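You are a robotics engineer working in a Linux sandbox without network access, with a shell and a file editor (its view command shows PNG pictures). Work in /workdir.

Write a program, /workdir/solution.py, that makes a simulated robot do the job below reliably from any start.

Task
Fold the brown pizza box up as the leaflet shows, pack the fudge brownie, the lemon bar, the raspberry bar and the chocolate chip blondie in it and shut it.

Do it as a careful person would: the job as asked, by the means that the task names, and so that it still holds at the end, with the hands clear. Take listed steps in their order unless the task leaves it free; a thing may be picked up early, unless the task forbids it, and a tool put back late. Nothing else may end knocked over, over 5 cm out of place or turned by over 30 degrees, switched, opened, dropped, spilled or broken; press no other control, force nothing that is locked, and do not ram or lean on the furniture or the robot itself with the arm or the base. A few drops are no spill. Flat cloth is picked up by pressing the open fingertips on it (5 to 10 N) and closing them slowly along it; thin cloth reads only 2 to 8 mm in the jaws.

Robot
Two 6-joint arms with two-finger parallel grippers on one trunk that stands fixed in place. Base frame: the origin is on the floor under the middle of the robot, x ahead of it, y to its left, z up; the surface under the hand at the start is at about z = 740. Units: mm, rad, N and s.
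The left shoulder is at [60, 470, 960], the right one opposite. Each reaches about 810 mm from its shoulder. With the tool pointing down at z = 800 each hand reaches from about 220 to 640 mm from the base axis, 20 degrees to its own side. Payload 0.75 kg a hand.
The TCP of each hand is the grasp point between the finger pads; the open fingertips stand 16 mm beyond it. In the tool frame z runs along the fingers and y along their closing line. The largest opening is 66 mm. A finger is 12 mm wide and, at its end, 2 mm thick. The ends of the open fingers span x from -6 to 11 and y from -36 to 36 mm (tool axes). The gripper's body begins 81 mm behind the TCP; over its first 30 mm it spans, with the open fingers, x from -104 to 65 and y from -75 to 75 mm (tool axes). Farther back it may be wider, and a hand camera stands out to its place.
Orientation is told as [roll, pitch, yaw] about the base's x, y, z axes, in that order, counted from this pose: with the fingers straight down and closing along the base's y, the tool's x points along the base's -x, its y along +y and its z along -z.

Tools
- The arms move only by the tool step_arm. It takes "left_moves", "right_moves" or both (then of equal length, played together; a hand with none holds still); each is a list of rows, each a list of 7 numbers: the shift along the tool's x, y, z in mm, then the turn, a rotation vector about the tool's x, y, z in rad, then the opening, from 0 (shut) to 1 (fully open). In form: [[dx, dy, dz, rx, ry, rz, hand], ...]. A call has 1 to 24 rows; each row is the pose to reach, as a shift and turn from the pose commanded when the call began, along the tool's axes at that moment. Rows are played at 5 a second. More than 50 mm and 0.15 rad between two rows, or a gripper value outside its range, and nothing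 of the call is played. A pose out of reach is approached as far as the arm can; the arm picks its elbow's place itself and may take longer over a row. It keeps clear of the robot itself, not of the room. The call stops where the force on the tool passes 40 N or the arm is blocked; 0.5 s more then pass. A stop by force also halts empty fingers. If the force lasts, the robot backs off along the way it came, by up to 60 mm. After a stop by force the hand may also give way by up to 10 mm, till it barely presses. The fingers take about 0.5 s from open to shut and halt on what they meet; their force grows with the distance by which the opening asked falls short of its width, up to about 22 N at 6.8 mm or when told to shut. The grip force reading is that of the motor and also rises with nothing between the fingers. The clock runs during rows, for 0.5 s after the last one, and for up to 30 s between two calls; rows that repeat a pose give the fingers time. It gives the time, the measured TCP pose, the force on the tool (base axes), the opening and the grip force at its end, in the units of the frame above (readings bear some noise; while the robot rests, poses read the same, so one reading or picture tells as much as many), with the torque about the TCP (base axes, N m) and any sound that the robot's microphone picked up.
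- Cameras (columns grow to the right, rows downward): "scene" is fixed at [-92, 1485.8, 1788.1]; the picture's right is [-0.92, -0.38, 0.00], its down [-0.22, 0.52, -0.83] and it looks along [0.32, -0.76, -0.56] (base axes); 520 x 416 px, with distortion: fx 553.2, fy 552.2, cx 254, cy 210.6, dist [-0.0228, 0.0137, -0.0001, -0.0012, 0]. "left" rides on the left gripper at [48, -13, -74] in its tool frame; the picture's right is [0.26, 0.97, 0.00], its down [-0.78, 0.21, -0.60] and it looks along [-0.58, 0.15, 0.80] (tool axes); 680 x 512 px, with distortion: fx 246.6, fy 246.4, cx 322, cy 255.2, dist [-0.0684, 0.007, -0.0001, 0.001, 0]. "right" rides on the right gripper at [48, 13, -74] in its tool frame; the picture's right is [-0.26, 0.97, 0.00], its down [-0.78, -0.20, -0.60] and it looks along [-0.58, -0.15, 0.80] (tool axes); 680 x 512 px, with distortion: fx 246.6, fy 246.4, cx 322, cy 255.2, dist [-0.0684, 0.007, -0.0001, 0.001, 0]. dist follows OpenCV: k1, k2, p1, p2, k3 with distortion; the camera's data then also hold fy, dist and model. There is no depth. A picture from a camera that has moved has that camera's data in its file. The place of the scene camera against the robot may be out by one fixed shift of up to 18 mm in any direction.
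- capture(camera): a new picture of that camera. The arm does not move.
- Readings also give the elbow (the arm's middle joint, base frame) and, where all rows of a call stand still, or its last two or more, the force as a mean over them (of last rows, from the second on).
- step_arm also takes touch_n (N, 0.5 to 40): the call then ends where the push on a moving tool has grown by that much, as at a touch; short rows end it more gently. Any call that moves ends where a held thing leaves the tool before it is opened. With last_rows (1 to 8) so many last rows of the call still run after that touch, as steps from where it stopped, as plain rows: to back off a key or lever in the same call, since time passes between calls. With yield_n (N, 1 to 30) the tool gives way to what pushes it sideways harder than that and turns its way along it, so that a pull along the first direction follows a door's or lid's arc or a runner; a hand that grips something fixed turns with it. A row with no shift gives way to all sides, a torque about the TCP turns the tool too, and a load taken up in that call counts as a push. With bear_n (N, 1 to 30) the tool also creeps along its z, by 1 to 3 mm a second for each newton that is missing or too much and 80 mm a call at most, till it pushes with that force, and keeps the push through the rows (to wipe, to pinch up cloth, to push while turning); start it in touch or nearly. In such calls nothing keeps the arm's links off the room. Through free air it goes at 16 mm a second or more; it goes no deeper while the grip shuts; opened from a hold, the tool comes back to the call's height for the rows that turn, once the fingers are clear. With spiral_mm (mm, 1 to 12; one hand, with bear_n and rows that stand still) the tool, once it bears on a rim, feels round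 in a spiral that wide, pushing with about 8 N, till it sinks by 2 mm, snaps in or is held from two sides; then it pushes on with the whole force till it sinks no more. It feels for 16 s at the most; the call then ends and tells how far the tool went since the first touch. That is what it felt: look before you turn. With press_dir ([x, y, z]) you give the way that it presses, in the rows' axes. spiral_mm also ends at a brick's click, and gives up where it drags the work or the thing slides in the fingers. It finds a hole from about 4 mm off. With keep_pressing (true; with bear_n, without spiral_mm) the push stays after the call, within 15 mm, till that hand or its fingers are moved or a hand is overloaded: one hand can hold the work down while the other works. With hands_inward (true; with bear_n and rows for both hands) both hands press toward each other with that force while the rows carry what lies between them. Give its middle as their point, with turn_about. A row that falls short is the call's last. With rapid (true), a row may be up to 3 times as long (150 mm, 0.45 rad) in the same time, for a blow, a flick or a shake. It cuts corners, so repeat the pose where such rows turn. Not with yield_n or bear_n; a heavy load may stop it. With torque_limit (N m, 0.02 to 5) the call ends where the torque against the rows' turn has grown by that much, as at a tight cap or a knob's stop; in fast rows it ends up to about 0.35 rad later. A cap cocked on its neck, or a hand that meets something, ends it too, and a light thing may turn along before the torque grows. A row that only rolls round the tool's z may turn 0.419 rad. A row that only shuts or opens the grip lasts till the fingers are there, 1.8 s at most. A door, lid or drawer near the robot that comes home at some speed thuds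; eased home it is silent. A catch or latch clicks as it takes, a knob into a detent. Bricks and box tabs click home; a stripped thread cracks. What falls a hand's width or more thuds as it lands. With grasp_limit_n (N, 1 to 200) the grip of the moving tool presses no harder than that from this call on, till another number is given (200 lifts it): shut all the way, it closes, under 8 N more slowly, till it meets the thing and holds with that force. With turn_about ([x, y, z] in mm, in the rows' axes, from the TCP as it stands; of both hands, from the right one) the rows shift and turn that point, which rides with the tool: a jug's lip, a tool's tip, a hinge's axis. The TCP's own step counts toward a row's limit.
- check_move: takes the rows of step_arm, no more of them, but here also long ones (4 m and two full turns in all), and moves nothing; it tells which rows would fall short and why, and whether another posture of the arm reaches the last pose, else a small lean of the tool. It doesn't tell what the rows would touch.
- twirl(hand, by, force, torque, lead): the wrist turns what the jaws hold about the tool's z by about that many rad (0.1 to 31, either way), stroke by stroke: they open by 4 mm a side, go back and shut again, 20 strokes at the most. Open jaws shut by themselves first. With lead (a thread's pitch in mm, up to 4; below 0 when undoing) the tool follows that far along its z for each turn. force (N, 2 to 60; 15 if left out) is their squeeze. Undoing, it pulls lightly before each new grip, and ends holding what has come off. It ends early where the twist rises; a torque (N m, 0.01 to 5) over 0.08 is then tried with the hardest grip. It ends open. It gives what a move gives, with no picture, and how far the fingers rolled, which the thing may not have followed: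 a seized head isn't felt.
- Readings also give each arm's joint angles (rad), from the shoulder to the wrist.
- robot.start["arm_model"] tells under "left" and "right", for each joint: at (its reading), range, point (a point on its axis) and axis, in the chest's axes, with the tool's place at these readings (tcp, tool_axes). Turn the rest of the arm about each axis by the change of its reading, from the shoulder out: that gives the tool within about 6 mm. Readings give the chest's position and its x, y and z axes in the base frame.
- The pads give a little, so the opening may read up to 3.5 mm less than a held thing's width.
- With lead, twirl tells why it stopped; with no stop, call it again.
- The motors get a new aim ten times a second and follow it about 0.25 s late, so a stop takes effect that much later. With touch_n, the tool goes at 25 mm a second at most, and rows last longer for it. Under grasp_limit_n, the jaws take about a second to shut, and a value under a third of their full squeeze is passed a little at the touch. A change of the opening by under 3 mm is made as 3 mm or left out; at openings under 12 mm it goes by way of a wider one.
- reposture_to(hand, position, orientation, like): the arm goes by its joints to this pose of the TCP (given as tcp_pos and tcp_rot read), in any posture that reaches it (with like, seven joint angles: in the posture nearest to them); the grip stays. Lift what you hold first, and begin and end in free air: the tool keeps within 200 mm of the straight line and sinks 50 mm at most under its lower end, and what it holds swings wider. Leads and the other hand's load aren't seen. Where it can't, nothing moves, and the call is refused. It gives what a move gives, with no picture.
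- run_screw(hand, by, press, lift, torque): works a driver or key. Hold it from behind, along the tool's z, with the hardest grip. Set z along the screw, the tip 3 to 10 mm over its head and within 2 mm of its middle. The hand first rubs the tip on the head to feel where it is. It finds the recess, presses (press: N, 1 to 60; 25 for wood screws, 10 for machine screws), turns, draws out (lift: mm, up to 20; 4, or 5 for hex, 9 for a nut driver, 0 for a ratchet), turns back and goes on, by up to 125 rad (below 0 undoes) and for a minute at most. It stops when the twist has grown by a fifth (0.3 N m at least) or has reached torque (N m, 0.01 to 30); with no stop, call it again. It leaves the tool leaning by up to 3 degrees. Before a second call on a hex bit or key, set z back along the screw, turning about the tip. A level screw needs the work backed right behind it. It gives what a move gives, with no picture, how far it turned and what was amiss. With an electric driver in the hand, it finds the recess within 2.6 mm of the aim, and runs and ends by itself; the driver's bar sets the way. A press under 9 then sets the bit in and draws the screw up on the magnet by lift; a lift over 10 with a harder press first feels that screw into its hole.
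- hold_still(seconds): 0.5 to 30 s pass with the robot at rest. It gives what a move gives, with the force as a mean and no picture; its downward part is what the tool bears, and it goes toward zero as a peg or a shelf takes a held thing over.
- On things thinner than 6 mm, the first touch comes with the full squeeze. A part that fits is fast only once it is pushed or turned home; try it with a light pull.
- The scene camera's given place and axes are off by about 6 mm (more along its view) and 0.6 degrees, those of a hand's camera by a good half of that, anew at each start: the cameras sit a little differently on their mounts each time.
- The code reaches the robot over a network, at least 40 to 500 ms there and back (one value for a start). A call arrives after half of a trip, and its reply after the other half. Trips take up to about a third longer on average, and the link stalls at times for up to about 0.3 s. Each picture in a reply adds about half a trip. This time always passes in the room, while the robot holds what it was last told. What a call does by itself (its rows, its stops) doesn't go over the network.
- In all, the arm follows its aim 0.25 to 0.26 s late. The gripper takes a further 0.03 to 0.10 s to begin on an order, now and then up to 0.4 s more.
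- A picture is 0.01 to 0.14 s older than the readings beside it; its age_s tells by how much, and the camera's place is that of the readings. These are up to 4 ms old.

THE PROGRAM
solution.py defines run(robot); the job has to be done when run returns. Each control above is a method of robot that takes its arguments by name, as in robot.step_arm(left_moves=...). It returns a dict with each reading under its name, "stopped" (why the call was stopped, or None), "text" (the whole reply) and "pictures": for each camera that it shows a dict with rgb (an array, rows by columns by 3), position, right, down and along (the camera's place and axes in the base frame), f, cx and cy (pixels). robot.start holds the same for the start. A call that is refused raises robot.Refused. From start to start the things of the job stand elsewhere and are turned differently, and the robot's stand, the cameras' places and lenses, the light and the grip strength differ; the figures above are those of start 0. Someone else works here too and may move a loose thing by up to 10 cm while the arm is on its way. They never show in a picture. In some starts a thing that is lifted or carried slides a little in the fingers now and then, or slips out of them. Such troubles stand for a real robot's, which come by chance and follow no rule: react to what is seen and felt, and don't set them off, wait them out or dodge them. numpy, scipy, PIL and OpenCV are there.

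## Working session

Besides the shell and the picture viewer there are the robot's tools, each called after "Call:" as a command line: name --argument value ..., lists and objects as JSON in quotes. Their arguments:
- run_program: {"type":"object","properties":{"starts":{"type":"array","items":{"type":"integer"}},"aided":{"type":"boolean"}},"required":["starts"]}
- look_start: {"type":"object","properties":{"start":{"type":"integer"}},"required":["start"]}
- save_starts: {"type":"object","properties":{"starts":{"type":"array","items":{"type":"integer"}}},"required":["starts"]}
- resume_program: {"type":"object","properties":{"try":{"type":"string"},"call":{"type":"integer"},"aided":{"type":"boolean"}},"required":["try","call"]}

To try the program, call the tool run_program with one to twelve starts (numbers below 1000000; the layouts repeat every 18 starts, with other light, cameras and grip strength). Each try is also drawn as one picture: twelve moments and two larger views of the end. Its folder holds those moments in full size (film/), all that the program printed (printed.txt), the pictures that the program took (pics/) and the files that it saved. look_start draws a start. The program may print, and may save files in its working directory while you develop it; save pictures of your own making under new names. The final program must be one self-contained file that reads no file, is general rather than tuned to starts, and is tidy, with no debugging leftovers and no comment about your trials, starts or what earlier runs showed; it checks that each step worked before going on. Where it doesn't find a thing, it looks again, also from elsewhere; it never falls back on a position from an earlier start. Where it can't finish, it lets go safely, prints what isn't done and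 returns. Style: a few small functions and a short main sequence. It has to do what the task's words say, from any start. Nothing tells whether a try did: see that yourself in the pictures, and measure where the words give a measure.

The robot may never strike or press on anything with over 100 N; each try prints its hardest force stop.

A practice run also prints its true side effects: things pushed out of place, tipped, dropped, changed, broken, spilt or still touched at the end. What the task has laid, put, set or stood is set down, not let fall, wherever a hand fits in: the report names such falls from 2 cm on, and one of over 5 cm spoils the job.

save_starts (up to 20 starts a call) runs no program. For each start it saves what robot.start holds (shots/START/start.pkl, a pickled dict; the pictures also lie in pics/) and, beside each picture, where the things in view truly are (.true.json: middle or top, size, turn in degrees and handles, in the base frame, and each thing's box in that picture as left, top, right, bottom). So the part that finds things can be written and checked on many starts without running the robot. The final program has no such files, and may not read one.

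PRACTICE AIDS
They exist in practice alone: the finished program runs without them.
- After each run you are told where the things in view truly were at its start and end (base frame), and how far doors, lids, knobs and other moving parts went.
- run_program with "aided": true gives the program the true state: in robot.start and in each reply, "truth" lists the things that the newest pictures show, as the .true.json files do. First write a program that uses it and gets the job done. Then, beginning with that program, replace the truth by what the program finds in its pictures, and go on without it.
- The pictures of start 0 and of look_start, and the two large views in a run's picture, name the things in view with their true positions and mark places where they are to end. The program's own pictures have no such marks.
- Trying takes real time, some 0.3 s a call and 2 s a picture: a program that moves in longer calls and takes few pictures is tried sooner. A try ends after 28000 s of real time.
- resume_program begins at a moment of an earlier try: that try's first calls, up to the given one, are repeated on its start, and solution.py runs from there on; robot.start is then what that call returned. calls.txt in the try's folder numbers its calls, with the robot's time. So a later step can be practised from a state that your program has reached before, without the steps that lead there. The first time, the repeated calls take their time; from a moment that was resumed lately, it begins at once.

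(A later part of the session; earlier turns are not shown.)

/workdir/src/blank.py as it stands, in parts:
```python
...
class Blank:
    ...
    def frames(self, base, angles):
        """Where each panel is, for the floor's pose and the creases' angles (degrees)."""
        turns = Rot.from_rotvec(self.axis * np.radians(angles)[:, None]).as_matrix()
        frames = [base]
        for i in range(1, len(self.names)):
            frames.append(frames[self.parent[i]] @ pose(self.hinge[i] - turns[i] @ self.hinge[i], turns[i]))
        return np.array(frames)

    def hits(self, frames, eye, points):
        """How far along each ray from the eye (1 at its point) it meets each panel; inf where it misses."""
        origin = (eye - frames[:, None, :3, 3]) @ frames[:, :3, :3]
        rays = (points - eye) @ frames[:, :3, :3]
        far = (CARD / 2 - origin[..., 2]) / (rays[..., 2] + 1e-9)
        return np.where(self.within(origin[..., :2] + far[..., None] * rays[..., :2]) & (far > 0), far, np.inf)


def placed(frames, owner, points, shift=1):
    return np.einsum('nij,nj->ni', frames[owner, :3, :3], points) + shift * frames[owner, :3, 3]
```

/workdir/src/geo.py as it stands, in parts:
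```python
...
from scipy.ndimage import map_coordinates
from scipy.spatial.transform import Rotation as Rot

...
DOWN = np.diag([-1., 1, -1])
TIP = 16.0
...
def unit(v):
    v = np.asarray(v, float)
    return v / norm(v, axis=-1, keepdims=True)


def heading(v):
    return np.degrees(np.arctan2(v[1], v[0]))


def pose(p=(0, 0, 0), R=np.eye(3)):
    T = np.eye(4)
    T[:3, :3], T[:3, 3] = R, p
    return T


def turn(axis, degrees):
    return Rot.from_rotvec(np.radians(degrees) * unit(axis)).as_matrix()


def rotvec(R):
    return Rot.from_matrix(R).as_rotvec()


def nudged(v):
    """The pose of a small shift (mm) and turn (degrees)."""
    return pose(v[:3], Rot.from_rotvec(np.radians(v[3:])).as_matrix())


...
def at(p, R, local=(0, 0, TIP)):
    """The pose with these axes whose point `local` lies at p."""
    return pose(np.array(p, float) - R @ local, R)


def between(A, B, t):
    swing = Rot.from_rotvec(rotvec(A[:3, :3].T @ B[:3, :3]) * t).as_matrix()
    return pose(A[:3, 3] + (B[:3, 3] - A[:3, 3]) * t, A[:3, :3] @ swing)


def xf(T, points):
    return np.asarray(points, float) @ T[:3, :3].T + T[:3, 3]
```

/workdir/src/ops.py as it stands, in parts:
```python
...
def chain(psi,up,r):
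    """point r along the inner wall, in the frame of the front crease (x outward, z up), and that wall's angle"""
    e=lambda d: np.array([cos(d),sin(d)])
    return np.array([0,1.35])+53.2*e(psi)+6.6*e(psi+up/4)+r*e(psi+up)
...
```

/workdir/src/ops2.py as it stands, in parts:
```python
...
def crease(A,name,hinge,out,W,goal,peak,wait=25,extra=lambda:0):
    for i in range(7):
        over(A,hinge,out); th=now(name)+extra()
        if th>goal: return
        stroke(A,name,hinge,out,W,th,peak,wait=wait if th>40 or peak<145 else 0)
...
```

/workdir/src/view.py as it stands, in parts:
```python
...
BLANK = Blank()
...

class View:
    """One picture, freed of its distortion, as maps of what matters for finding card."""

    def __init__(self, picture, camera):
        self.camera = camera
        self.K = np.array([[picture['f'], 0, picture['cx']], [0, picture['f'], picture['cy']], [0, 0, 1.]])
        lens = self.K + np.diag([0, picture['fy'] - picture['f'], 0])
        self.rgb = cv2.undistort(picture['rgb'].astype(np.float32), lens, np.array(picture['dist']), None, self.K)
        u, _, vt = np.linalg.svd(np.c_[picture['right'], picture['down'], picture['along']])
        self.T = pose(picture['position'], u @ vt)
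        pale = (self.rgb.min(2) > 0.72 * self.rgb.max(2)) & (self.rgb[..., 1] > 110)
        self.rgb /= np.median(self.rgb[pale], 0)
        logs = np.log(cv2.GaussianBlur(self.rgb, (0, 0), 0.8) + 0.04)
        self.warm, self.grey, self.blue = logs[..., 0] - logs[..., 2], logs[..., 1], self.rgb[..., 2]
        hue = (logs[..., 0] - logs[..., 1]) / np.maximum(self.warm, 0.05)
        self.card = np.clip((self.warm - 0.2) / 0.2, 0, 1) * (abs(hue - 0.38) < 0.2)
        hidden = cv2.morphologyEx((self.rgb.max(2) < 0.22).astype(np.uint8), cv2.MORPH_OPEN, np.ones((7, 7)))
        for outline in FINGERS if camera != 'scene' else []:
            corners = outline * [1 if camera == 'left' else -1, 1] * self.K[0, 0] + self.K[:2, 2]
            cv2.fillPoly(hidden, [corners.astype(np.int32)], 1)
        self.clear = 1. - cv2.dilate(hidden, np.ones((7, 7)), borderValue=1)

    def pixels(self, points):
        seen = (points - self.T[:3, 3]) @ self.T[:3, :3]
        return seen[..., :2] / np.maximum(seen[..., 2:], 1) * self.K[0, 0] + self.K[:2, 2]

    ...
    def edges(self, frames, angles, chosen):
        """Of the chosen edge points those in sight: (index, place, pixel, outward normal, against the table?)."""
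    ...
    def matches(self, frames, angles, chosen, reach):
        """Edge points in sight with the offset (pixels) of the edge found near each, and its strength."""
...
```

```bash
cd /workdir && grep -h "drag" runs/05[0-4]*/printed.txt | cut -c1-170 | head -12; grep -n "drag(" runs/052*/solution.py | tail -3 | cut -c1-200; echo; cat runs/054*/printed.txt | cut -c1-220 | head -70; tail -32 runs/054*/solution.py | cut -c1-200 | grep -A14 "def main"
```

```text
drag    e [1 4 1] F [-4  9 17] gap 66.0 box [406 179 741] -4 0 lfe=84 ls=71 lbe=-1 wt=12 iw=92 rs=70 rbe=-1 rfe=80
drag    e [1 2 1] F [-3  8 13] gap 66.0 box [406 170 741] -4 0 lfe=84 ls=71 lbe=-1 wt=12 iw=92 rs=70 rbe=-1 rfe=80
290:def drag(A,B2,point=(0,10),N=14):
324:    drag(L,place(boxpose(),405,165,-4)); mark('dr')

  stroke b50 a28:104,g54,F4/22 a32:132,g36,F3/21 a35:146,g23,F12/26 a25:89,g65,F-4/9
rest    e [0 0 0] F [-1  0 -3] gap 65.9 box [415 204 742] 0 0 lfe=-17 ls=89 lbe=-17 rs=80 rbe=-1 rfe=-1
  stroke b50 a28:104,g54,F-2/26 a32:130,g37,F-0/18 a35:138,g22,F8/14 a25:83,g65,F-6/17
rest    e [0 0 0] F [ 0  1 -2] gap 66.0 box [390 202 742] -2 0 lfe=-17 ls=88 lbe=-17 rs=83 rbe=-1 rfe=-1
  stroke b50 a28:107,g51,F1/22 a32:134,g35,F5/15 a35:144,g23,F8/19 a25:90,g65,F-7/16
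rest    e [0 0 0] F [ 0  0 -2] gap 65.9 box [396 199 742] -2 0 lfe=-17 ls=88 lbe=-17 rs=89 rbe=-20 rfe=-20
== mark s 209
over    e [0 0 0] F [ 1 -1  1] gap 65.9 box [396 199 742] -2 0 lfe=-17 ls=88 lbe=-17 rs=89 rbe=-20 rfe=-20
in      e [-1  2  1] F [-6  6 12] gap 5.1 box [405 191 741] 3 0 lfe=-17 ls=88 lbe=-17 rs=71 rbe=138 rfe=-13
open    e [ 0 -3  1] F [-2 -2 17] gap 60.1 box [404 189 741] 2 0 lfe=-17 ls=88 lbe=-17 rs=74 rbe=82 rfe=-16
free    e [0 0 0] F [-1  0 -3] gap 60.0 box [404 190 742] 2 0 lfe=-17 ls=88 lbe=-17 rs=74 rbe=82 rfe=-16
over    e [0 0 0] F [1 0 1] gap 65.9 box [404 190 742] 2 0 lfe=-17 ls=88 lbe=-17 rs=74 rbe=82 rfe=-16
in      e [1 0 1] F [0 0 1] gap 4.2 box [388 178 742] -2 0 lfe=-14 ls=74 lbe=127 rs=75 rbe=82 rfe=-16
open    e [-1 -2  0] F [-2 -5 11] gap 60.3 box [386 175 741] -2 0 lfe=-14 ls=75 lbe=70 rs=75 rbe=82 rfe=-16
free    e [0 0 0] F [ 0  0 -3] gap 60.5 box [386 175 742] -2 0 lfe=-14 ls=75 lbe=70 rs=75 rbe=82 rfe=-16
over    e [0 0 0] F [ 1 -1  3] gap 66.0 box [386 175 742] -2 0 lfe=-14 ls=75 lbe=70 rs=75 rbe=82 rfe=-18
in      e [2 0 0] F [ 2 -2 12] gap 4.2 box [376 178 741] -3 0 lfe=130 ls=74 lbe=69 rs=76 rbe=82 rfe=-18
open    e [-2  0  0] F [-1  2 11] gap 60.3 box [373 182 741] -3 0 lfe=72 ls=74 lbe=69 rs=76 rbe=82 rfe=-18
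free    e [0 0 0] F [ 1  1 -3] gap 60.3 box [373 182 742] -3 0 lfe=72 ls=74 lbe=69 rs=76 rbe=82 rfe=-18
over    e [0 0 0] F [ 1 -1  1] gap 66.0 box [371 181 742] -4 0 lfe=72 ls=74 lbe=69 rs=75 rbe=82 rfe=-14
in      e [-5 -7  0] F [-7  2 16] gap 5.5 box [373 184 742] -6 0 lfe=72 ls=74 lbe=69 rs=68 rbe=82 rfe=137
open    e [3 3 1] F [-5  6 11] gap 61.5 box [376 185 741] -5 0 lfe=72 ls=74 lbe=69 rs=73 rbe=82 rfe=82
free    e [0 0 0] F [ 0  0 -2] gap 61.0 box [376 185 742] -5 0 lfe=72 ls=74 lbe=69 rs=73 rbe=82 rfe=82
== mark e 289
  stroke b11 a-2:-0,g60,F14/23 a12:8,g59,F14/27 a24:15,g58,F13/26 a36:31,g57,F13/26 a46:45,g55,F10/26 a46:19,g61,F-0/10
rest    e [0 0 0] F [ 0  0 -3] gap 62.9 box [402 203 742] -6 0 lfe=71 ls=74 lbe=69 iw=18 rs=73 rbe=82 rfe=81
  stroke b13 a-2:19,g57,F14/24 a12:34,g56,F14/25 a24:45,g54,F14/26 a36:60,g51,F12/26 a46:75,g48,F9/27 a46:79,g45,F7/24 a46:80,g44,F10/25 a46:82,g42,F8/28 a25:76,g65,F-3/15
rest    e [0 0 0] F [-1  0 -2] gap 66.0 box [404 199 742] -5 0 lfe=71 ls=74 lbe=69 wt=1 iw=76 rs=73 rbe=82 rfe=81
== mark i 343
  stroke b2 a-2:-0,g46,F3/30 a37:-0,g44,F1/14 a41:-0,g43,F1/19 a46:-0,g40,F1/21 a25:-0,g65,F-3/15
rest    e [0 0 0] F [ 0  0 -2] gap 66.0 box [406 232 742] -6 0 lfe=71 ls=74 lbe=69 wt=1 iw=76 rs=73 rbe=82 rfe=81
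  stroke b2 a-2:-0,g51,F9/28 a37:-0,g50,F7/16 a41:-0,g44,F5/19 a46:-0,g39,F5/21 a25:-0,g64,F-1/14
rest    e [0 0 0] F [-1  1 -2] gap 65.5 box [408 233 742] -6 0 lfe=71 ls=74 lbe=69 wt=1 iw=76 rs=73 rbe=82 rfe=81
  stroke b2 a-2:-0,g46,F6/26 a37:-0,g44,F1/18 a41:-0,g44,F2/18 a46:-0,g40,F4/19 a25:-0,g65,F-2/14
rest    e [0 0 0] F [-1  0 -2] gap 66.0 box [408 230 742] -7 0 lfe=71 ls=74 lbe=69 wt=1 iw=76 rs=73 rbe=82 rfe=81
  stroke b2 a-2:-0,g44,F2/26 a12:-0,g42,F10/21 a37:-0,g42,F5/17 a41:-0,g41,F2/20 a46:-0,g41,F4/19 a25:-0,g65,F-0/8
rest    e [0 0 0] F [-1 -1 -2] gap 65.7 box [408 226 742] -7 0 lfe=71 ls=74 lbe=69 wt=1 iw=76 rs=73 rbe=82 rfe=81
  stroke b2 a-2:-0,g43,F6/22 a12:-0,g40,F11/22 a37:-0,g41,F4/19 a41:-0,g40,F5/20 a46:-0,g40,F3/21 a25:-0,g66,F-0/13
rest    e [0 0 0] F [ 0  0 -2] gap 65.6 box [409 240 742] -7 0 lfe=71 ls=74 lbe=69 wt=1 iw=48 rs=73 rbe=82 rfe=81
== mark f 479
look    e [0 0 0] F [-2  3 -1] gap 65.6 box [409 240 742] -7 0 lfe=71 ls=74 lbe=69 wt=1 iw=48 rs=73 rbe=82 rfe=81
[89.3 37.2]
37      e [ 0 -1  0] F [ 5 -8 -1] gap 61.5 box [410 245 742] -7 0 lfe=71 ls=74 lbe=69 iw=44 rs=73 rbe=82 rfe=81
53      e [-1  0 -4] F [ 4 -7 -2] gap 61.6 box [410 247 742] -8 0 lfe=71 ls=74 lbe=69 iw=44 rs=73 rbe=82 rfe=81
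64      e [ 0  0 -6] F [ 3 -7 -1] gap 61.6 box [410 247 742] -8 0 lfe=71 ls=74 lbe=69 iw=44 rs=73 rbe=82 rfe=81
58      e [ 0  1 -5] F [ 4 -4 -2] gap 55.5 box [410 247 742] -8 0 lfe=71 ls=74 lbe=69 iw=44 rs=73 rbe=82 rfe=81
50      e [-1  0 -8] F [ 3 -3 -2] gap 47.7 box [410 247 742] -8 0 lfe=71 ls=74 lbe=69 iw=44 rs=73 rbe=82 rfe=81
42      e [ 0  1 -8] F [ 3 -4 -2] gap 44.7 box [410 247 742] -8 0 lfe=71 ls=74 lbe=69 iw=44 rs=73 rbe=82 rfe=81
35      e [-1  1 -9] F [ 3 -4 -2] gap 41.7 box [410 247 742] -8 0 lfe=71 ls=74 lbe=69 iw=44 rs=73 rbe=82 rfe=81
28      e [-1  2 -6] F [-2  1  1] gap 35.8 box [410 247 742] -8 0 lfe=71 ls=74 lbe=69 iw=44 rs=73 rbe=82 rfe=81
22      e [ 0  0 -6] F [-2  2  1] gap 25.7 box [410 247 742] -8 0 lfe=71 ls=74 lbe=69 iw=44 rs=73 rbe=82 rfe=81
18      e [-1  0 -5] F [-3  3  1] gap 19.7 box [410 247 742] -8 0 lfe=71 ls=74 lbe=69 iw=44 rs=73 rbe=82 rfe=81
16      e [-1  0 -5] F [-3  2  2] gap 9.3 box [410 247 742] -8 0 lfe=71 ls=74 lbe=69 iw=44 rs=73 rbe=82 rfe=81
hold    e [ 0 -1 -5] F [-3  3  1] gap 0.0 box [410 247 742] -8 0 lfe=71 ls=74 lbe=69 iw=44 rs=73 rbe=82 rfe=81
open    e [ 0 -2 -5] F [-2  0  2] gap 33.0 box [410 247 742] -8 0 lfe=71 ls=74 lbe=69 iw=44 rs=73 rbe=82 rfe=81
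free    e [0 0 0] F [ 0  0 -3] gap 33.0 box [410 247 742] -8 0 lfe=71 ls=74 lbe=69 iw=44 rs=73 rbe=82 rfe=81
== mark ro 501
def main():
    crease(L,'left side',[-91.4,0,0],-X,53,86,162); crease(L,'right side',[91.4,0,0],X,53,86,162); mark('s')
    ear(L,'right back ear',1,1); ear(L,'left back ear',-1,1); ear(L,'left front ear',-1,-1); ear(L,'right front ear',1,-1); mark('e')
    crease(L,'inner wall',[0,-156.3,0],-Y,52.3,74,138,extra=lambda:now('wall top')); mark('i')
    front3(L); mark('f'); roll4(L); mark('ro')
RESUME=b'gASVkTIAAAAAAAB9lCiMBWNhbGxzlEuMjAFTlH2UjAVUUlVUSJR9lCiMA2JveJR9lCiMBG5hbWWUjA9icm93biBwaXp6YSBib3iUjAZjZW50cmWUXZQoR0B5gAAAAAAAR0Br4AAAAAAAR0CHMAAAAAAAZYwEc2l6ZZRdlChHQGbgAAAAAABHQGggAAAAAAB
```

```bash
cd /workdir && cat >> src/geo.py <<'E'
def nearest_rotation(M):
    u, _, vt = np.linalg.svd(M)
    return u @ vt


def offset(T):
    """The shift (mm) and turn (degrees) of a pose."""
    return np.r_[T[:3, 3], np.degrees(rotvec(T[:3, :3]))]


def leaning(tilt, toward, spin=0):
    """Tool axes with the fingers tilted toward a heading; with no spin the camera is underneath."""
    return turn(Z, toward) @ turn(Y, -tilt) @ turn(Z, spin) @ DOWN


class Trouble(Exception):
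    """A step could not be done."""


E
sed -i "s/        u, _, vt = np.linalg.svd(np.c_\[picture\['right'\], picture\['down'\], picture\['along'\]\])/XXX/" src/view.py && python - <<'E'
s=open('/workdir/src/view.py').read()
s=s.replace("XXX\n        self.T = pose(picture['position'], u @ vt)","        self.T = camera_pose(picture)")
s=s.replace("class View:","""def camera_pose(picture):
    return pose(picture['position'], nearest_rotation(np.c_[picture['right'], picture['down'], picture['along']]))


class View:""")
open('/workdir/src/view.py','w').write(s)
E
cat > src/arm.py <<'E'
# ---------------------------------------------------------------- the arms
JOINTS = [0, 1, 3, 4, 5, 6]
# Likely size of an arm's errors: base (6), joint zeros (6), link lengths (15), camera mount (6).
ARM_ERROR = np.r_[[3.8] * 3, [0.33] * 3, 0.45, 0.35, 0.25, 1.5, 1.6, 1.9, [0.4] * 15, [2.8] * 3, [0.25] * 3]


class Chain:
    """An arm's kinematics, with given errors."""

    def __init__(self, model, chest, error=np.zeros(33)):
        base = pose(chest) @ nudged(error[:6])
        shifts = np.cumsum(np.r_[0, 0, 0, error[12:27]].reshape(6, 3), 0)
        self.axis = unit(np.array(model['axis'])[JOINTS]) @ base[:3, :3].T
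        self.point = xf(base, np.array(model['point'])[JOINTS] + shifts)
        self.zero = np.array(model['at'])[JOINTS] - np.radians(error[6:12])
        self.limits = np.array(model['range'])[JOINTS].T
        self.home = base @ pose(model['tcp'] + shifts[-1], nearest_rotation(np.array(model['tool_axes']).T))
        self.camera_error = nudged(error[27:])

    def links(self, q):
        """The tool's pose, and each joint's axis with a point on it."""
        turns = Rot.from_rotvec(self.axis * (q - self.zero)[:, None]).as_matrix()
        R, t, lines = np.eye(3), np.zeros(3), []
        for axis, point, turned in zip(self.axis, self.point, turns):
            lines.append((R @ axis, R @ point + t))
            t, R = t + R @ (point - turned @ point), R @ turned
        return (pose(t, R) @ self.home, *np.swapaxes(lines, 0, 1))

    def tool(self, q):
        return self.links(q)[0]

    def torques(self, q, force, point):
        """Joint torques (N m) to hold the arm up, and to exert a force at a point of the tool."""
        T, axis, on = self.links(q)
        masses = [(on[2], 2), (on[4], 5), (xf(T, -120 * Z), 6)]
        weight = sum((axis * np.cross(p - on, -9.81 * Z)).sum(1) * (np.arange(6) < n) for p, n in masses)
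        return weight / 1000, (axis * np.cross(xf(T, point) - on, force)).sum(1) / 1000

    def solve(self, T, q):
        """The joint angles for a pose, starting from q; None if it is out of reach."""
        for _ in range(40):
            now, axis, on = self.links(q)
            miss = np.r_[T[:3, 3] - now[:3, 3], 200 * rotvec(T[:3, :3] @ now[:3, :3].T)]
            if norm(miss) < 0.02:
                break
            J = np.c_[np.cross(axis, now[:3, 3] - on), 200 * axis].T
            step = np.linalg.solve(J.T @ J + 4 * np.eye(6), J.T @ miss)
            q = np.clip(q + step * min(1, 0.4 / abs(step).max()), *self.limits)
        return q if norm(miss) < 0.5 else None


class Arm:
    """Moves one hand to true poses, leading the command by what friction, weight and load take."""

    def __init__(self, robot, hand):
        self.robot, self.hand, self.other = robot, hand, None
        self.model = robot.start['arm_model'][hand], robot.start['chest position']
        self.told = self.true = Chain(*self.model)
        self.mount = inv(self.told.home) @ camera_pose(robot.start['pictures'][hand])
        self.note(robot.start)
        self.q, self.lean, self.opening = self.q_read, np.zeros(6), self.gap
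        self.force_asked, self.force_point, self.force_trim = np.zeros(3), np.zeros(3), 0
        self.command = self.aim()

    def note(self, reply):
        def read(name):
            return np.array(reply[f'{self.hand}_{name}'])

        self.reading = pose(read('tcp_pos'), Rot.from_euler('xyz', read('tcp_rot')).as_matrix() @ DOWN)
        joints = read('joint angles')[JOINTS]
        solved = self.told.solve(self.reading, joints)
        self.q_read = joints if solved is None else solved
        self.force, self.moment, self.gap = read('contact_force'), read('moment'), float(read('finger_gap'))

    @property
    def T(self):
        return self.true.tool(self.q)

    def away(self, point):
        """The heading from the shoulder to a point."""
        return heading(point - self.true.point[1])

    def aim(self):
        weight, load = self.told.torques(self.q, self.force_asked, self.force_point)
        friction = [3, 7.7, 5, 3.3, 4.5, 3.5] + abs(weight - load) * [0, 1.1, 0.7, 0, 0, 0]
        lead = [0, -2.2, -0.6, 0, 0, 0] - weight * [0, 2, 1.1, 10, 5.7, 0] + load * [5, 5.6, 3, 11, 7, 30]
        return self.told.tool(self.q + (lead + self.lean * friction) / 1000)

    def line(self, T, opening=None, step=20):
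        """A straight path from where the hand is, as (pose, opening in mm) for each row."""
        start, opening = self.T, self.opening if opening is None else opening
        move = offset(inv(start) @ T)
        rows = int(max(norm(move[:3]) / step, norm(move[3:]) / 7)) + 1
        return [(between(start, T, (i + 1) / rows), opening) for i in range(rows)]

    def commands(self, path):
        joints = [self.q]
        for T, _ in path:
            joints.append(self.true.solve(T, joints[-1]))
            if joints[-1] is None:
                raise Trouble(f'the {self.hand} hand cannot reach {T[:3, 3].round()}')
        commands, last = [], self.command
        for q, (_, opening) in zip(joints[1:], path):
            self.lean, self.q, self.opening = np.clip(self.lean + (q - self.q) / 0.002, -1, 1), q, opening
            aim = self.aim()
            move = offset(inv(last) @ aim)
            rows = int(max(norm(move[:3]) / 48, norm(move[3:]) / 8.3)) + 1
            commands += [(between(last, aim, (i + 1) / rows), opening) for i in range(rows)]
            last = aim
        return commands

    def rows(self, commands):
        moves = [(inv(self.command) @ T, opening) for T, opening in commands]
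        self.command = commands[-1][0]
        return [np.r_[T[:3, 3], rotvec(T[:3, :3]), np.clip(opening / 66, 0, 1)].tolist() for T, opening in moves]

    def follow(self, path, **options):
        return play({self: path}, **options)

    def go(self, T, opening=None, step=20, rest=0, **options):
        path = self.line(T, opening, step)
        return self.follow(path + path[-1:] * rest, **options)

    def load(self, force=(0, 0, 0), point=(0, 0, TIP)):
        """From the next move on, exert this force at this point of the tool."""
        self.force_asked, self.force_point = np.array(force, float), point
        self.force_trim *= any(force)

    def press(self, path, force, point=(0, 0, TIP), **options):
        """Follow a path while pushing; the downward push is trimmed by what is felt."""
        self.load(force + self.force_trim * Z, point)
        reply = self.follow(path, **options)
        if not reply['stopped']:
            self.force_trim += np.clip(0.7 * (force[2] + self.force[2]), -5, 5)
        return reply

    def posture(self, T):
        """The joint angles with the least twisted wrist for a pose; None if it is out of reach."""
        seeds = [np.array([np.radians(self.away(T[:3, 3])), 0.5, 1, roll, bend, -roll])
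                 for roll in (0, -1.2, 1.2) for bend in (0.8, -0.6)]
        found = [q for q in (self.true.solve(T, seed) for seed in [self.q] + seeds) if q is not None]
        return min(found, key=lambda q: abs(q[3]) + abs(q[5]) + 0.1 * abs(q - self.q).sum(), default=None)

    def travel(self, T):
        """Go by the joints through free air; this also puts the robot's aim in step with ours."""
        q = self.posture(T)
        if q is None:
            raise Trouble(f'the {self.hand} hand cannot reach {T[:3, 3].round()}')
        self.load()
        self.lean, self.q = np.clip(self.lean + (q - self.q) / 0.002, -1, 1), q
        self.command = self.aim()
        angles = Rot.from_matrix(self.command[:3, :3] @ DOWN).as_euler('xyz')
        reply = self.robot.reposture_to(hand=self.hand, position=self.command[:3, 3].tolist(),
                                        orientation=angles.tolist(), like=np.insert(q, 2, 0).tolist())
        take_in([self], reply)

    def rise(self, height=75, opening=None):
        self.load()
        self.go(pose(height * Z) @ self.T, opening, step=14)

    def view(self):
        """A picture from this hand, placed by the arm's true kinematics."""
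        view = View(self.robot.capture(camera=self.hand)['pictures'][self.hand], self.hand)
        told = pose(self.reading[:3, 3], view.T[:3, :3] @ self.mount[:3, :3].T)
        q = self.told.solve(told, self.q_read)
        view.q = self.q_read if q is None else q
        view.T = self.camera(self.true, view.q)
        return view

    def camera(self, chain, q):
        return chain.tool(q) @ self.mount @ chain.camera_error


def take_in(moved, reply):
    """Note a reply's readings; a stop leaves both arms aiming at where they are."""
    for arm in (moved[0], moved[0].other):
        arm.note(reply)
        if reply['stopped']:
            arm.lean, arm.command = np.zeros(6), arm.reading
            arm.q = arm.q_read if arm in moved else arm.q
        elif f'{arm.hand} hand out of reach' in reply['text']:
            arm.q = arm.q_read
            arm.command = arm.aim()
    extras(reply)  #D


def play(paths, **options):
    """Play the arms' paths together, up to a stop."""
    commands = {arm: arm.commands(path) for arm, path in paths.items()}
    count = max(map(len, commands.values()))
    for first in range(0, count, 24):
        rows = {f'{arm.hand}_moves': arm.rows((list_ + list_[-1:] * count)[first:min(first + 24, count)])
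                for arm, list_ in commands.items()}
        reply = next(iter(paths)).robot.step_arm(**rows, **options)
        take_in(list(paths), reply)
        if reply['stopped']:
            break
    return reply


E
cat > offv.py <<'E'
import pickle,glob,json,time,sys,os
from PIL import Image
for f in ('geo','blank','view','arm','box'):
    if os.path.exists(f'/workdir/src/{f}.py'): exec(open(f'/workdir/src/{f}.py').read())
np.set_printoptions(precision=1,suppress=True,linewidth=220)
from tools import load,sheet
def draw(v,frames,angles,scale=1.5,reach=3):
    im=cv2.resize(np.clip(v.rgb*210,0,255).astype(np.uint8),None,fx=scale,fy=scale,interpolation=cv2.INTER_CUBIC)
    i,p,n,o,off,top=v.matches(frames,angles,np.ones(len(BLANK.owner),bool),reach)
    for u,oo,t in zip(v.pixels(p),o,top):
        c=(255,0,0) if t<0.25 else (0,200,0) if oo else (0,80,255)
        cv2.circle(im,tuple((((u+0.5)*scale-0.5)*8).round().astype(int)),12,c,-1,cv2.LINE_AA,3)
    return im
class Fake:
    def __init__(s,n): s.start=pickle.load(open(f'/workdir/shots/{n}/start.pkl','rb'))
def arms(n=0):
    r=Fake(n); L,R=Arm(r,'left'),Arm(r,'right'); L.other,R.other=R,L; return L,R
HAND=np.array([(0,36,16),(0,-36,16),(0,75,-81),(0,-75,-81),(65,0,-70),(-125,30,-105),(-125,-30,-105),(-125,0,-150),(45,0,-200),(-45,0,-200),(0,45,-200),(0,-45,-200)],float)
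E
cat > t17.py <<'E'
from offv import *
L,R=arms(); rng=np.random.default_rng(0); B=pose([420,220,740]); a0=np.zeros(17); fr=BLANK.frames(B,a0); al=np.ones(len(BLANK.owner),bool)
V={}
for A in(L,R):
    p=load(f'shots/0/pics/000_{A.hand}'); p['rgb']=p['rgb']*0+200; V[A.hand]=View(p,A.hand)
def jac(A,q,f):
    T=f(Chain(*A.model)); return np.array([offset(inv(T)@f(Chain(*A.model,e*ARM_ERROR*1e-3)))*1e3 for e in np.eye(33)]).T
def info(A,T,q):
    v=V[A.hand]; v.T=T0=T@A.mount; i,p,u,n,o=v.edges(fr,a0,al); p,u,n=p[o],u[o],n[o]
    if len(p)<130: return None
    J=[]
    for e in np.eye(6): v.T=T0@nudged(e*1e-3); J.append(((v.pixels(p)-u)*n).sum(1)*1e3)
    J=np.array(J); C=inv(J@J.T)*1.15**2+np.diag([.15]*3+[.02]*3)**2
    G=np.zeros((6,69)); k=33*(A is R); G[:,k:k+33]=jac(A,q,lambda c:A.camera(c,q))
    for j,e in enumerate(np.eye(6)[[0,1,5]]): G[:,66+j]=-offset(inv(T0)@B@nudged(e*1e-3)@inv(B)@T0)*1e3*30
    return G.T@inv(C)@G
C=[]
for A in(L,R):
    k=0
    while k<150:
        d=(rng.integers(-14,12)*10,rng.integers(-16 if A is L else -38,26 if A is L else -8)*10,rng.integers(11,26)*10); tilt=rng.integers(0,13)*5; tw=rng.integers(-18,18)*10; sp=rng.integers(-18,18)*10
        ok=True
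        for c in((420,220),(370,150),(370,290),(450,150),(450,290)):
            T=at(np.r_[c,740]+d,leaning(tilt,tw,sp)); H=xf(T,HAND)
            if H[:,2].min()<845 or (H[:,0]-0.4*(H[:,2]-740)).max()>c[0]+130 or (H[H[:,0]<200,2]<900).any(): ok=False; break
            q=A.posture(T)
            if q is None or abs(q[4])<0.3 or abs(q[3])>1.7 or abs(q[5])>2.3 or abs(q-A.true.limits).min()<0.15 or norm((A.true.links(q)[2][4]-A.true.point[1])[:2])<220: ok=False; break
            if c==(420,220):
                I=info(A,T,q)
                if I is None: ok=False; break
        if ok: C.append((A.hand,(*map(int,d),int(tilt),int(tw),int(sp)),I)); k+=1
def tiprow(A,T):
    q=A.posture(T); G=np.zeros((3,69)); k=33*(A is R); G[:,k:k+33]=T[:3,:3]@jac(A,q,lambda c:c.tool(q)@pose([0,0,TIP]))[:3]; return G
def rel(G,p): # relative to box as measured by L from above
    T=at(p+[0,0,115],leaning(0,-45)); q=L.posture(T); cam=T@L.mount; Jc=jac(L,q,lambda c:L.camera(c,q)); r=xf(inv(cam),p)
    G=G.copy(); G[:2,:33]-=(cam[:3,:3]@(Jc[:3]+np.cross(np.radians(Jc[3:]).T,r).T))[:2]; return G
W=[]
for A,p,Rm in[(L,[-110,0,0],leaning(0,-90)),(L,[110,0,0],leaning(35,0,-90)),(L,[-110,0,0],leaning(35,180,90)),(L,[0,-180,0],leaning(0,0)),(L,[0,-120,0],leaning(40,-90,90)),(L,[0,150,90],leaning(45,-90,90)),(R,[-60,-90,55],leaning(65,50)),(R,[0,-100,60],leaning(60,90,90))]:
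    p=xf(B,p); W.append(rel(tiprow(A,at(p,Rm)),p))
W=np.array(W); pickle.dump((C,W),open('v/design.pkl','wb'))
E
time python t17.py; cat > t18.py <<'E'
import pickle,numpy as np
np.set_printoptions(precision=2,suppress=True,linewidth=200)
C,W=pickle.load(open('v/design.pkl','rb'))
def err(S):
    P=np.linalg.inv(np.eye(69)+sum(C[i][2] for i in S)); return np.sqrt(np.einsum('nij,jk,nik->ni',W,P,W))
for nl,nr in((4,3),(6,5),(8,6)):
    S=list(range(nl))+list(range(150,150+nr))
    for it in range(3):
        for k in range(len(S)):
            S[k]=min((i for i in(range(150) if k<nl else range(150,300)) if i==S[k] or i not in S),key=lambda i:(err(S[:k]+[i]+S[k+1:])**2).sum())
    print([C[i][1] for i in S[:nl]],[C[i][1] for i in S[nl:]]); print(err(S).T)
E
python t18.py
```

```text
[(-80, 150, 160, 30, 150, 110), (10, -20, 180, 50, 60, -160), (40, -100, 120, 15, -90, 150), (10, 210, 250, 20, -60, 20)] [(-50, -260, 200, 60, 80, 40), (-120, -180, 230, 45, 10, 170), (-130, -220, 160, 40, 140, -160)]
[[0.27 0.62 0.4  0.25 0.42 0.43 0.82 0.71]
 [0.28 0.51 0.35 0.26 0.6  0.49 1.04 1.05]
 [0.64 0.6  0.56 0.66 0.56 0.51 0.91 0.65]]
[(-100, -90, 140, 35, 0, 10), (-130, 110, 240, 45, -140, -170), (10, -20, 180, 50, 60, -160), (60, -20, 140, 40, -100, 150), (10, 210, 250, 20, -60, 20), (-30, 230, 160, 40, 100, 130)] [(-50, -260, 200, 60, 80, 40), (-130, -220, 160, 40, 140, -160), (-50, -320, 240, 55, 80, -180), (-90, -260, 150, 30, 20, 110), (-140, -150, 140, 45, 90, -40)]
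[[0.21 0.45 0.32 0.19 0.3  0.31 0.48 0.49]
 [0.23 0.36 0.22 0.2  0.5  0.43 0.51 0.62]
 [0.54 0.5  0.48 0.6  0.47 0.42 0.5  0.54]]
[(-40, -90, 240, 25, 50, -50), (-130, 110, 240, 45, -140, -170), (40, -100, 120, 15, -90, 150), (0, 190, 120, 20, 0, -70), (0, 120, 240, 45, -70, 20), (-120, 20, 140, 45, 170, 140), (10, -20, 180, 50, 60, -160), (-120, -20, 170, 40, 40, 140)] [(-50, -260, 200, 60, 80, 40), (-90, -130, 170, 40, 30, 160), (-50, -320, 240, 55, 80, -180), (-130, -220, 160, 40, 140, -160), (-140, -150, 140, 45, 90, -40), (70, -190, 150, 50, 70, -60)]
[[0.19 0.44 0.32 0.16 0.29 0.3  0.45 0.44]
 [0.22 0.31 0.23 0.19 0.42 0.4  0.48 0.56]
 [0.49 0.44 0.43 0.52 0.42 0.38 0.43 0.45]]
real	2m51.625s
user	2m47.939s
sys	0m0.352s
```

```bash
cd /workdir && cat > src/box.py <<'E'
# ---------------------------------------------------------------- finding the box
TABLE = 740.0
EVERY_EDGE = np.ones(len(BLANK.owner), bool)


def on_table(x, y, yaw):
    return pose([x, y, TABLE], turn(Z, yaw))


def slide_to_fit(views, base, angles, span, swing):
    """Shift and turn the box on the table till card is where it should be and table is round it."""
    frames = BLANK.frames(base, angles)
    card = placed(frames, BLANK.face_owner, BLANK.face)
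    around = xf(base, np.mgrid[-200:201:20, -270:440:20, 0:1].reshape(3, -1).T)
    tests = []
    for view in views:
        bare = around[np.isinf(BLANK.hits(frames, view.T[:3, 3], around).min(0))]
        tests.append((view, cv2.GaussianBlur((view.card - 0.5) * view.clear, (0, 0), 2.5),
                      xf(inv(base), np.r_[card, bare]), np.r_[np.ones(len(card)), -np.ones(len(bare))]))

    def score(B):
        return sum(view.read(image, view.pixels(xf(B, points))) @ signs for view, image, points, signs in tests)

    count = 4 if span > 60 else 2
    step = np.array([span, span, swing]) / count
    while step[0] > 2.5:
        moves = np.mgrid[(slice(-count, count + 1),) * 3].reshape(3, -1).T * step
        base = max((base @ pose([x, y, 0], turn(Z, yaw)) for x, y, yaw in moves), key=score)
        step, count = step / 2, 2 if step[0] > 12 else 1
    return base


def fit_edges(views, base, angles, expected, spread, slack, reaches, chosen=EVERY_EDGE):
    """Refine the box's pose and creases on its edges; also how sure that is, and what share of them is found."""
    start, prior = base, 1 / np.r_[slack, spread] ** 2
    for reach in reaches:
        frames = BLANK.frames(base, angles)
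        pivots = np.r_[[base[:3, 3]] * 3, placed(frames, np.arange(len(angles)), BLANK.hinge)]
        pins = np.radians(np.r_[base[:3, :3].T, placed(frames, np.arange(len(angles)), BLANK.axis, 0)])
        found = []
        for view in views:
            index, point, normal, outline, miss, strength = view.matches(frames, angles, chosen, reach)
            slope = np.stack([((view.pixels(point + 0.1 * e) - view.pixels(point)) * normal).sum(1) * 10
                              for e in (X, Y, Z)], 1)
            turning = np.einsum('nkj,nj->nk', np.cross(pins, point[:, None] - pivots), slope)
            turning[:, 3:] *= BLANK.moves[:, BLANK.owner[index]].T
            found.append((np.c_[slope @ base[:3, :3], turning], miss, strength > 0.3, outline))
        J, miss, good, outline = map(np.concatenate, zip(*found))
        noise, change = np.where(outline, 1.15, 2.8), np.zeros(len(prior))
        for _ in range(3):
            weight = good / noise ** 2 / (1 + ((miss - J @ change) / (noise * (0.2 * reach + 0.3))) ** 2)
            sureness = J.T * weight @ J + np.diag(prior)
            pull = np.r_[offset(inv(base) @ start), expected - angles] * prior
            change = np.linalg.solve(sureness, J.T @ (weight * miss) + pull)
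        base, angles = base @ nudged(change[:6]), angles + change[6:]
    return base, angles, sureness, (good & outline & (abs(miss) < 1.2)).sum() / max(outline.sum(), 80)


def scan_crease(views, base, angles, k, expected, spread):
    """The angle of crease k at which the panels that it carries best match the pictures."""
    edges, faces = BLANK.moves[k, BLANK.owner], BLANK.moves[k, BLANK.face_owner]

    def score(angle):
        tried = np.where(np.arange(len(angles)) == k, angle, angles)
        frames = BLANK.frames(base, tried)
        total = -2 * ((angle - expected) / spread) ** 2
        for view in views:
            _, _, pixel, normal, outline = view.edges(frames, tried, edges)
            total += (view.strength(pixel, normal, outline, 2)[1].max(1) - 0.36) @ (1 + outline)
            pixel = view.pixels(placed(frames, BLANK.face_owner[faces], BLANK.face[faces]))
            total -= 0.5 * view.read(view.clear, pixel) @ (view.read(view.warm, pixel) < 0.2)
        return total

    lowest = -30 if 'ear' in BLANK.names[k] else -3
    return max(np.arange(max(expected - 2.5 * spread, lowest), min(expected + 2.5 * spread, 130), 2.5), key=score)


class Box:
    """What is known of the box: the pose of its floor and the angle of each crease."""

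    def __init__(self):
        self.base = on_table(430, 220, 0)
        self.angles, self.spread = np.zeros(len(BLANK.names)), np.full(len(BLANK.names), 0.2)

    def __getitem__(self, name):
        return self.angles[BLANK.names.index(name)]

    @property
    def yaw(self):
        return heading(self.base[:3, 0])

    def point(self, *local):
        return xf(self.base, local)

    def expect(self, name, angle=None, spread=8):
        k = BLANK.names.index(name)
        self.angles[k], self.spread[k] = self.angles[k] if angle is None else angle, spread

    def locate(self, views, span, swing):
        """Update from pictures if the box is found in them, this near to where it was."""
        slack, open_ = [30, 30, 0.6, 0.15, 0.15, 10], np.flatnonzero(self.spread > 6)
        base = slide_to_fit(views, on_table(*self.base[:2, 3], self.yaw), self.angles, span, swing)
        settled = ~BLANK.moves[open_].any(0)[BLANK.owner]
        base, angles, _, _ = fit_edges(views, base, self.angles, self.angles, self.spread, slack, (10, 5, 3), settled)
        for k in [*open_, *open_[:-1]]:
            angles[k] = scan_crease(views, base, angles, k, self.angles[k], self.spread[k])
        base, angles, sureness, share = fit_edges(views, base, angles, self.angles, self.spread, slack, (5, 3, 2, 2))
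        self.share = share  #D
        if share > 0.55:
            bent = np.where(self.spread > 0.3, 3, 0)
            self.base, self.angles, self.spread = base, angles, np.hypot(np.sqrt(np.diag(inv(sureness)))[6:], bent)
        return share > 0.55


E
cat > src/survey.py <<'E'
# ---------------------------------------------------------------- calibrating the arms on the flat blank
# Fingertip place over the blank's middle (x, y, z), then tilt, its heading and spin.
SURVEY = {'left': [(-100, -90, 140, 35, 0, 10), (10, 210, 250, 20, -60, 20), (60, -20, 140, 40, -100, 150),
                   (-30, 230, 160, 40, 100, 130), (10, -20, 180, 50, 60, -160), (-130, 110, 240, 45, -140, -170)],
          'right': [(-140, -150, 140, 45, 90, -40), (-50, -260, 200, 60, 80, 40), (-90, -260, 150, 30, 20, 110),
                    (-50, -320, 240, 55, 80, -180), (-130, -220, 160, 40, 140, -160)]}
ASIDE = {'left': at([350, 520, 1040], DOWN), 'right': at([350, -330, 1040], DOWN)}


def sight_flat(view, base, span, swing):
    """Where the flat blank lies for a camera whose place is in doubt, and how surely; None if it is not found."""
    flat = np.zeros(len(BLANK.names))
    base = slide_to_fit([view], base, flat, span, swing)
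    base, _, sureness, share = fit_edges([view], base, flat, flat, flat + 0.01, [30, 30, 30, 5, 5, 5], (14, 9, 6, 3, 2, 2))
    return (base, sureness[:6, :6]) if share > 0.7 else None


def calibrate(arms, sights, base):
    """Fit both arms' errors and the blank's place to the sights; tells how far each sight is from agreeing."""
    def chains(x):
        return {arm: Chain(*arm.model, error * ARM_ERROR) for arm, error in zip(arms, x[3:].reshape(2, -1))}

    def misfit(x):
        true, lying = chains(x), base @ pose([*x[:2], 0], turn(Z, x[2]))
        return np.array([weight @ offset(inv(arm.camera(true[arm], q) @ seen) @ lying) for arm, q, seen, weight in sights])

    x = least_squares(lambda x: np.r_[np.arcsinh(misfit(x).ravel() / 2) * 2, x[3:]], np.zeros(69), method='lm').x
    for arm, chain in chains(x).items():
        arm.true = chain
    return base @ pose([*x[:2], 0], turn(Z, x[2])), norm(misfit(x), axis=1)


def survey(arms, box):
    """Look at the blank from many sides, to learn where it and the hands truly are. Gives the pictures."""
    scene = View(arms[0].robot.capture(camera='scene')['pictures']['scene'], 'scene')
    box.base = slide_to_fit([scene], box.base, box.angles, 240, 48)
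    middle = np.r_[np.clip(box.base[:2, 3], (370, 150), (450, 290)), TABLE]
    views, sights = [], []
    arms[1].travel(ASIDE['right'])
    for arm in arms:
        for x, y, z, *lean in SURVEY[arm.hand]:
            arm.travel(at(middle + (x, y, z), leaning(*lean)))
            arm.go(arm.T)
            view = arm.view()
            views.append((arm, view))
            found = sight_flat(view, box.base, 30, 6) or sight_flat(view, box.base, 130, 30)
            if found:
                doubt = inv(found[1]) + np.diag([0.15] * 3 + [0.02] * 3) ** 2
                sights.append((arm, view.q, inv(view.T) @ found[0], np.linalg.cholesky(inv(doubt)).T))
        arm.travel(ASIDE[arm.hand])
    box.base, misfit = calibrate(arms, sights, box.base)
    print('misfit', misfit)  #D
    for arm, view in views:
        view.T = arm.camera(arm.true, view.q)
    return [view for _, view in views]


E
sed -i 's/^from scipy.spatial.transform/from scipy.optimize import least_squares\nfrom scipy.spatial.transform/' src/geo.py
sed -i "s/'arm','box')/'arm','box','survey')/" offv.py
cat > t19.py <<'E'
from offv import *
import itertools
for s in range(18):
    b=[t for t in json.load(open(f'shots/{s}/pics/000_scene.true.json'))['things'] if t['name']=='brown pizza box'][0]
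    t=time.time(); v=View(load(f'shots/{s}/pics/000_scene'),'scene'); B=slide_to_fit([v],on_table(430,220,0),np.zeros(17),240,48)
    print(s,B[:2,3]-b['centre'][:2],round(heading(B[:3,0])-b['yaw'],1),round(time.time()-t,1),end=' | ')
print()
L,R=arms()
for A in(L,R):
    P=SURVEY[A.hand]; cs=((420,220),(370,150),(370,290),(450,150),(450,290)); Q=[]
    for c in cs:
        qs=[A.posture(at(np.r_[c,740]+p[:3],leaning(*p[3:]))) for p in P]+[A.posture(ASIDE[A.hand])]; Q.append(qs)
    print(np.array(Q[0])); n=len(P); C=np.zeros((n+1,n+1))
    for i in range(n+1):
        for j in range(n+1):
            m=[]
            for c,qs in zip(cs,Q):
                for t in np.linspace(0,1,11):
                    H=xf(A.true.tool(qs[i]*(1-t)+qs[j]*t),HAND); m.append(min(H[:,2].min()-815,c[0]+150-(H[:,0]-0.4*(H[:,2]-740)).max()))
            C[i,j]=min(m)
    print(C.astype(int))
    best=max(itertools.permutations(range(n)),key=lambda p:min(min(C[a,b] for a,b in zip((n,)+p,p+(n,))),20)-0.5*sum(abs(Q[0][a]-Q[0][b]).max() for a,b in zip((n,)+p,p+(n,))))
    print(best,[C[a,b].round() for a,b in zip((n,)+best,best+(n,))],[P[i] for i in best])
E
python t19.py
```

```text
0 [10.5  2.7] 0.2 0.2 | 1 [-10.3   1.8] -1.0 0.2 | 2 [-21.9   6.6] -0.3 0.2 | 3 [8.  9.6] 0.0 0.2 | 4 [ 2.9 -0.2] -0.0 0.2 | 5 [ -9.1 -10.8] -0.8 0.2 | 6 [ -2.9 -14.9] 1.0 0.2 | 7 [ 4.6 29.7] 0.0 0.2 | 8 [-7.4  2.3] 1.0 0.2 | 9 [ 7.2 -6.5] -1.8 0.2 | 10 [-3.7 -9.6] -0.5 0.2 | 11 [-1.  10.3] -0.3 0.2 | 12 [-7.2 13.5] -0.0 0.2 | 13 [-7.2 23.4] -0.8 0.2 | 14 [ 5.5 -4.1] -0.2 0.2 | 15 [11.4  8.3] -0.2 0.2 | 16 [23.7 27.4] -1.8 0.2 | 17 [-9.9 -1.3] 0.2 0.2 | 
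[[ 1.2  0.2  2.  -0.8  0.8  1.9]
 [-0.1 -0.1  1.9  0.3  1.2 -0.9]
 [ 0.3  0.5  1.6  0.8  1.1  0.8]
 [ 0.4  0.3  1.9 -0.6  1.4 -1.6]
 [ 1.   0.6  1.3 -0.8  1.6 -0.7]
 [ 0.1  0.1  1.9  0.5  1.7  0.9]
 [-0.2 -0.2  1.8 -0.   1.5 -0.2]]
[[ 61  61  19  45  60  56  61]
 [ 61 170  46  67  84 141 170]
 [ 19  46  46  24  20  46  44]
 [ 45  67  24  67  67  67  67]
 [ 60  84  20  67  84  84  84]
 [ 56 141  46  67  84 159 159]
 [ 61 170  44  67  84 159 213]]
(1, 3, 4, 0, 5, 2) [np.float64(171.0), np.float64(67.0), np.float64(67.0), np.float64(61.0), np.float64(56.0), np.float64(46.0), np.float64(44.0)] [(10, 210, 250, 20, -60, 20), (-30, 230, 160, 40, 100, 130), (10, -20, 180, 50, 60, -160), (-100, -90, 140, 35, 0, 10), (-130, 110, 240, 45, -140, -170), (60, -20, 140, 40, -100, 150)]
[[ 1.1  0.5  1.7  0.9  0.4 -0.6]
 [ 0.7  0.3  2.  -1.5 -0.6  0.4]
 [ 1.2  0.4  1.7 -0.5  0.8 -0.8]
 [ 0.6  0.1  2.   1.2  0.7  1.5]
 [ 0.8  0.6  1.3  0.7  1.3  1. ]
 [ 0.4 -0.1  1.7  0.   1.5  0.4]]
[[ 48  44  35  48  40  48]
 [ 44 104  58  78  30 104]
 [ 35  58  58  53  37  58]
 [ 48  78  53 132  77 132]
 [ 40  30  37  77  77  77]
 [ 48 104  58 132  77 213]]
(0, 2, 1, 4, 3) [np.float64(49.0), np.float64(36.0), np.float64(58.0), np.float64(30.0), np.float64(77.0), np.float64(132.0)] [(-140, -150, 140, 45, 90, -40), (-90, -260, 150, 30, 20, 110), (-50, -260, 200, 60, 80, 40), (-130, -220, 160, 40, 140, -160), (-50, -320, 240, 55, 80, -180)]
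```

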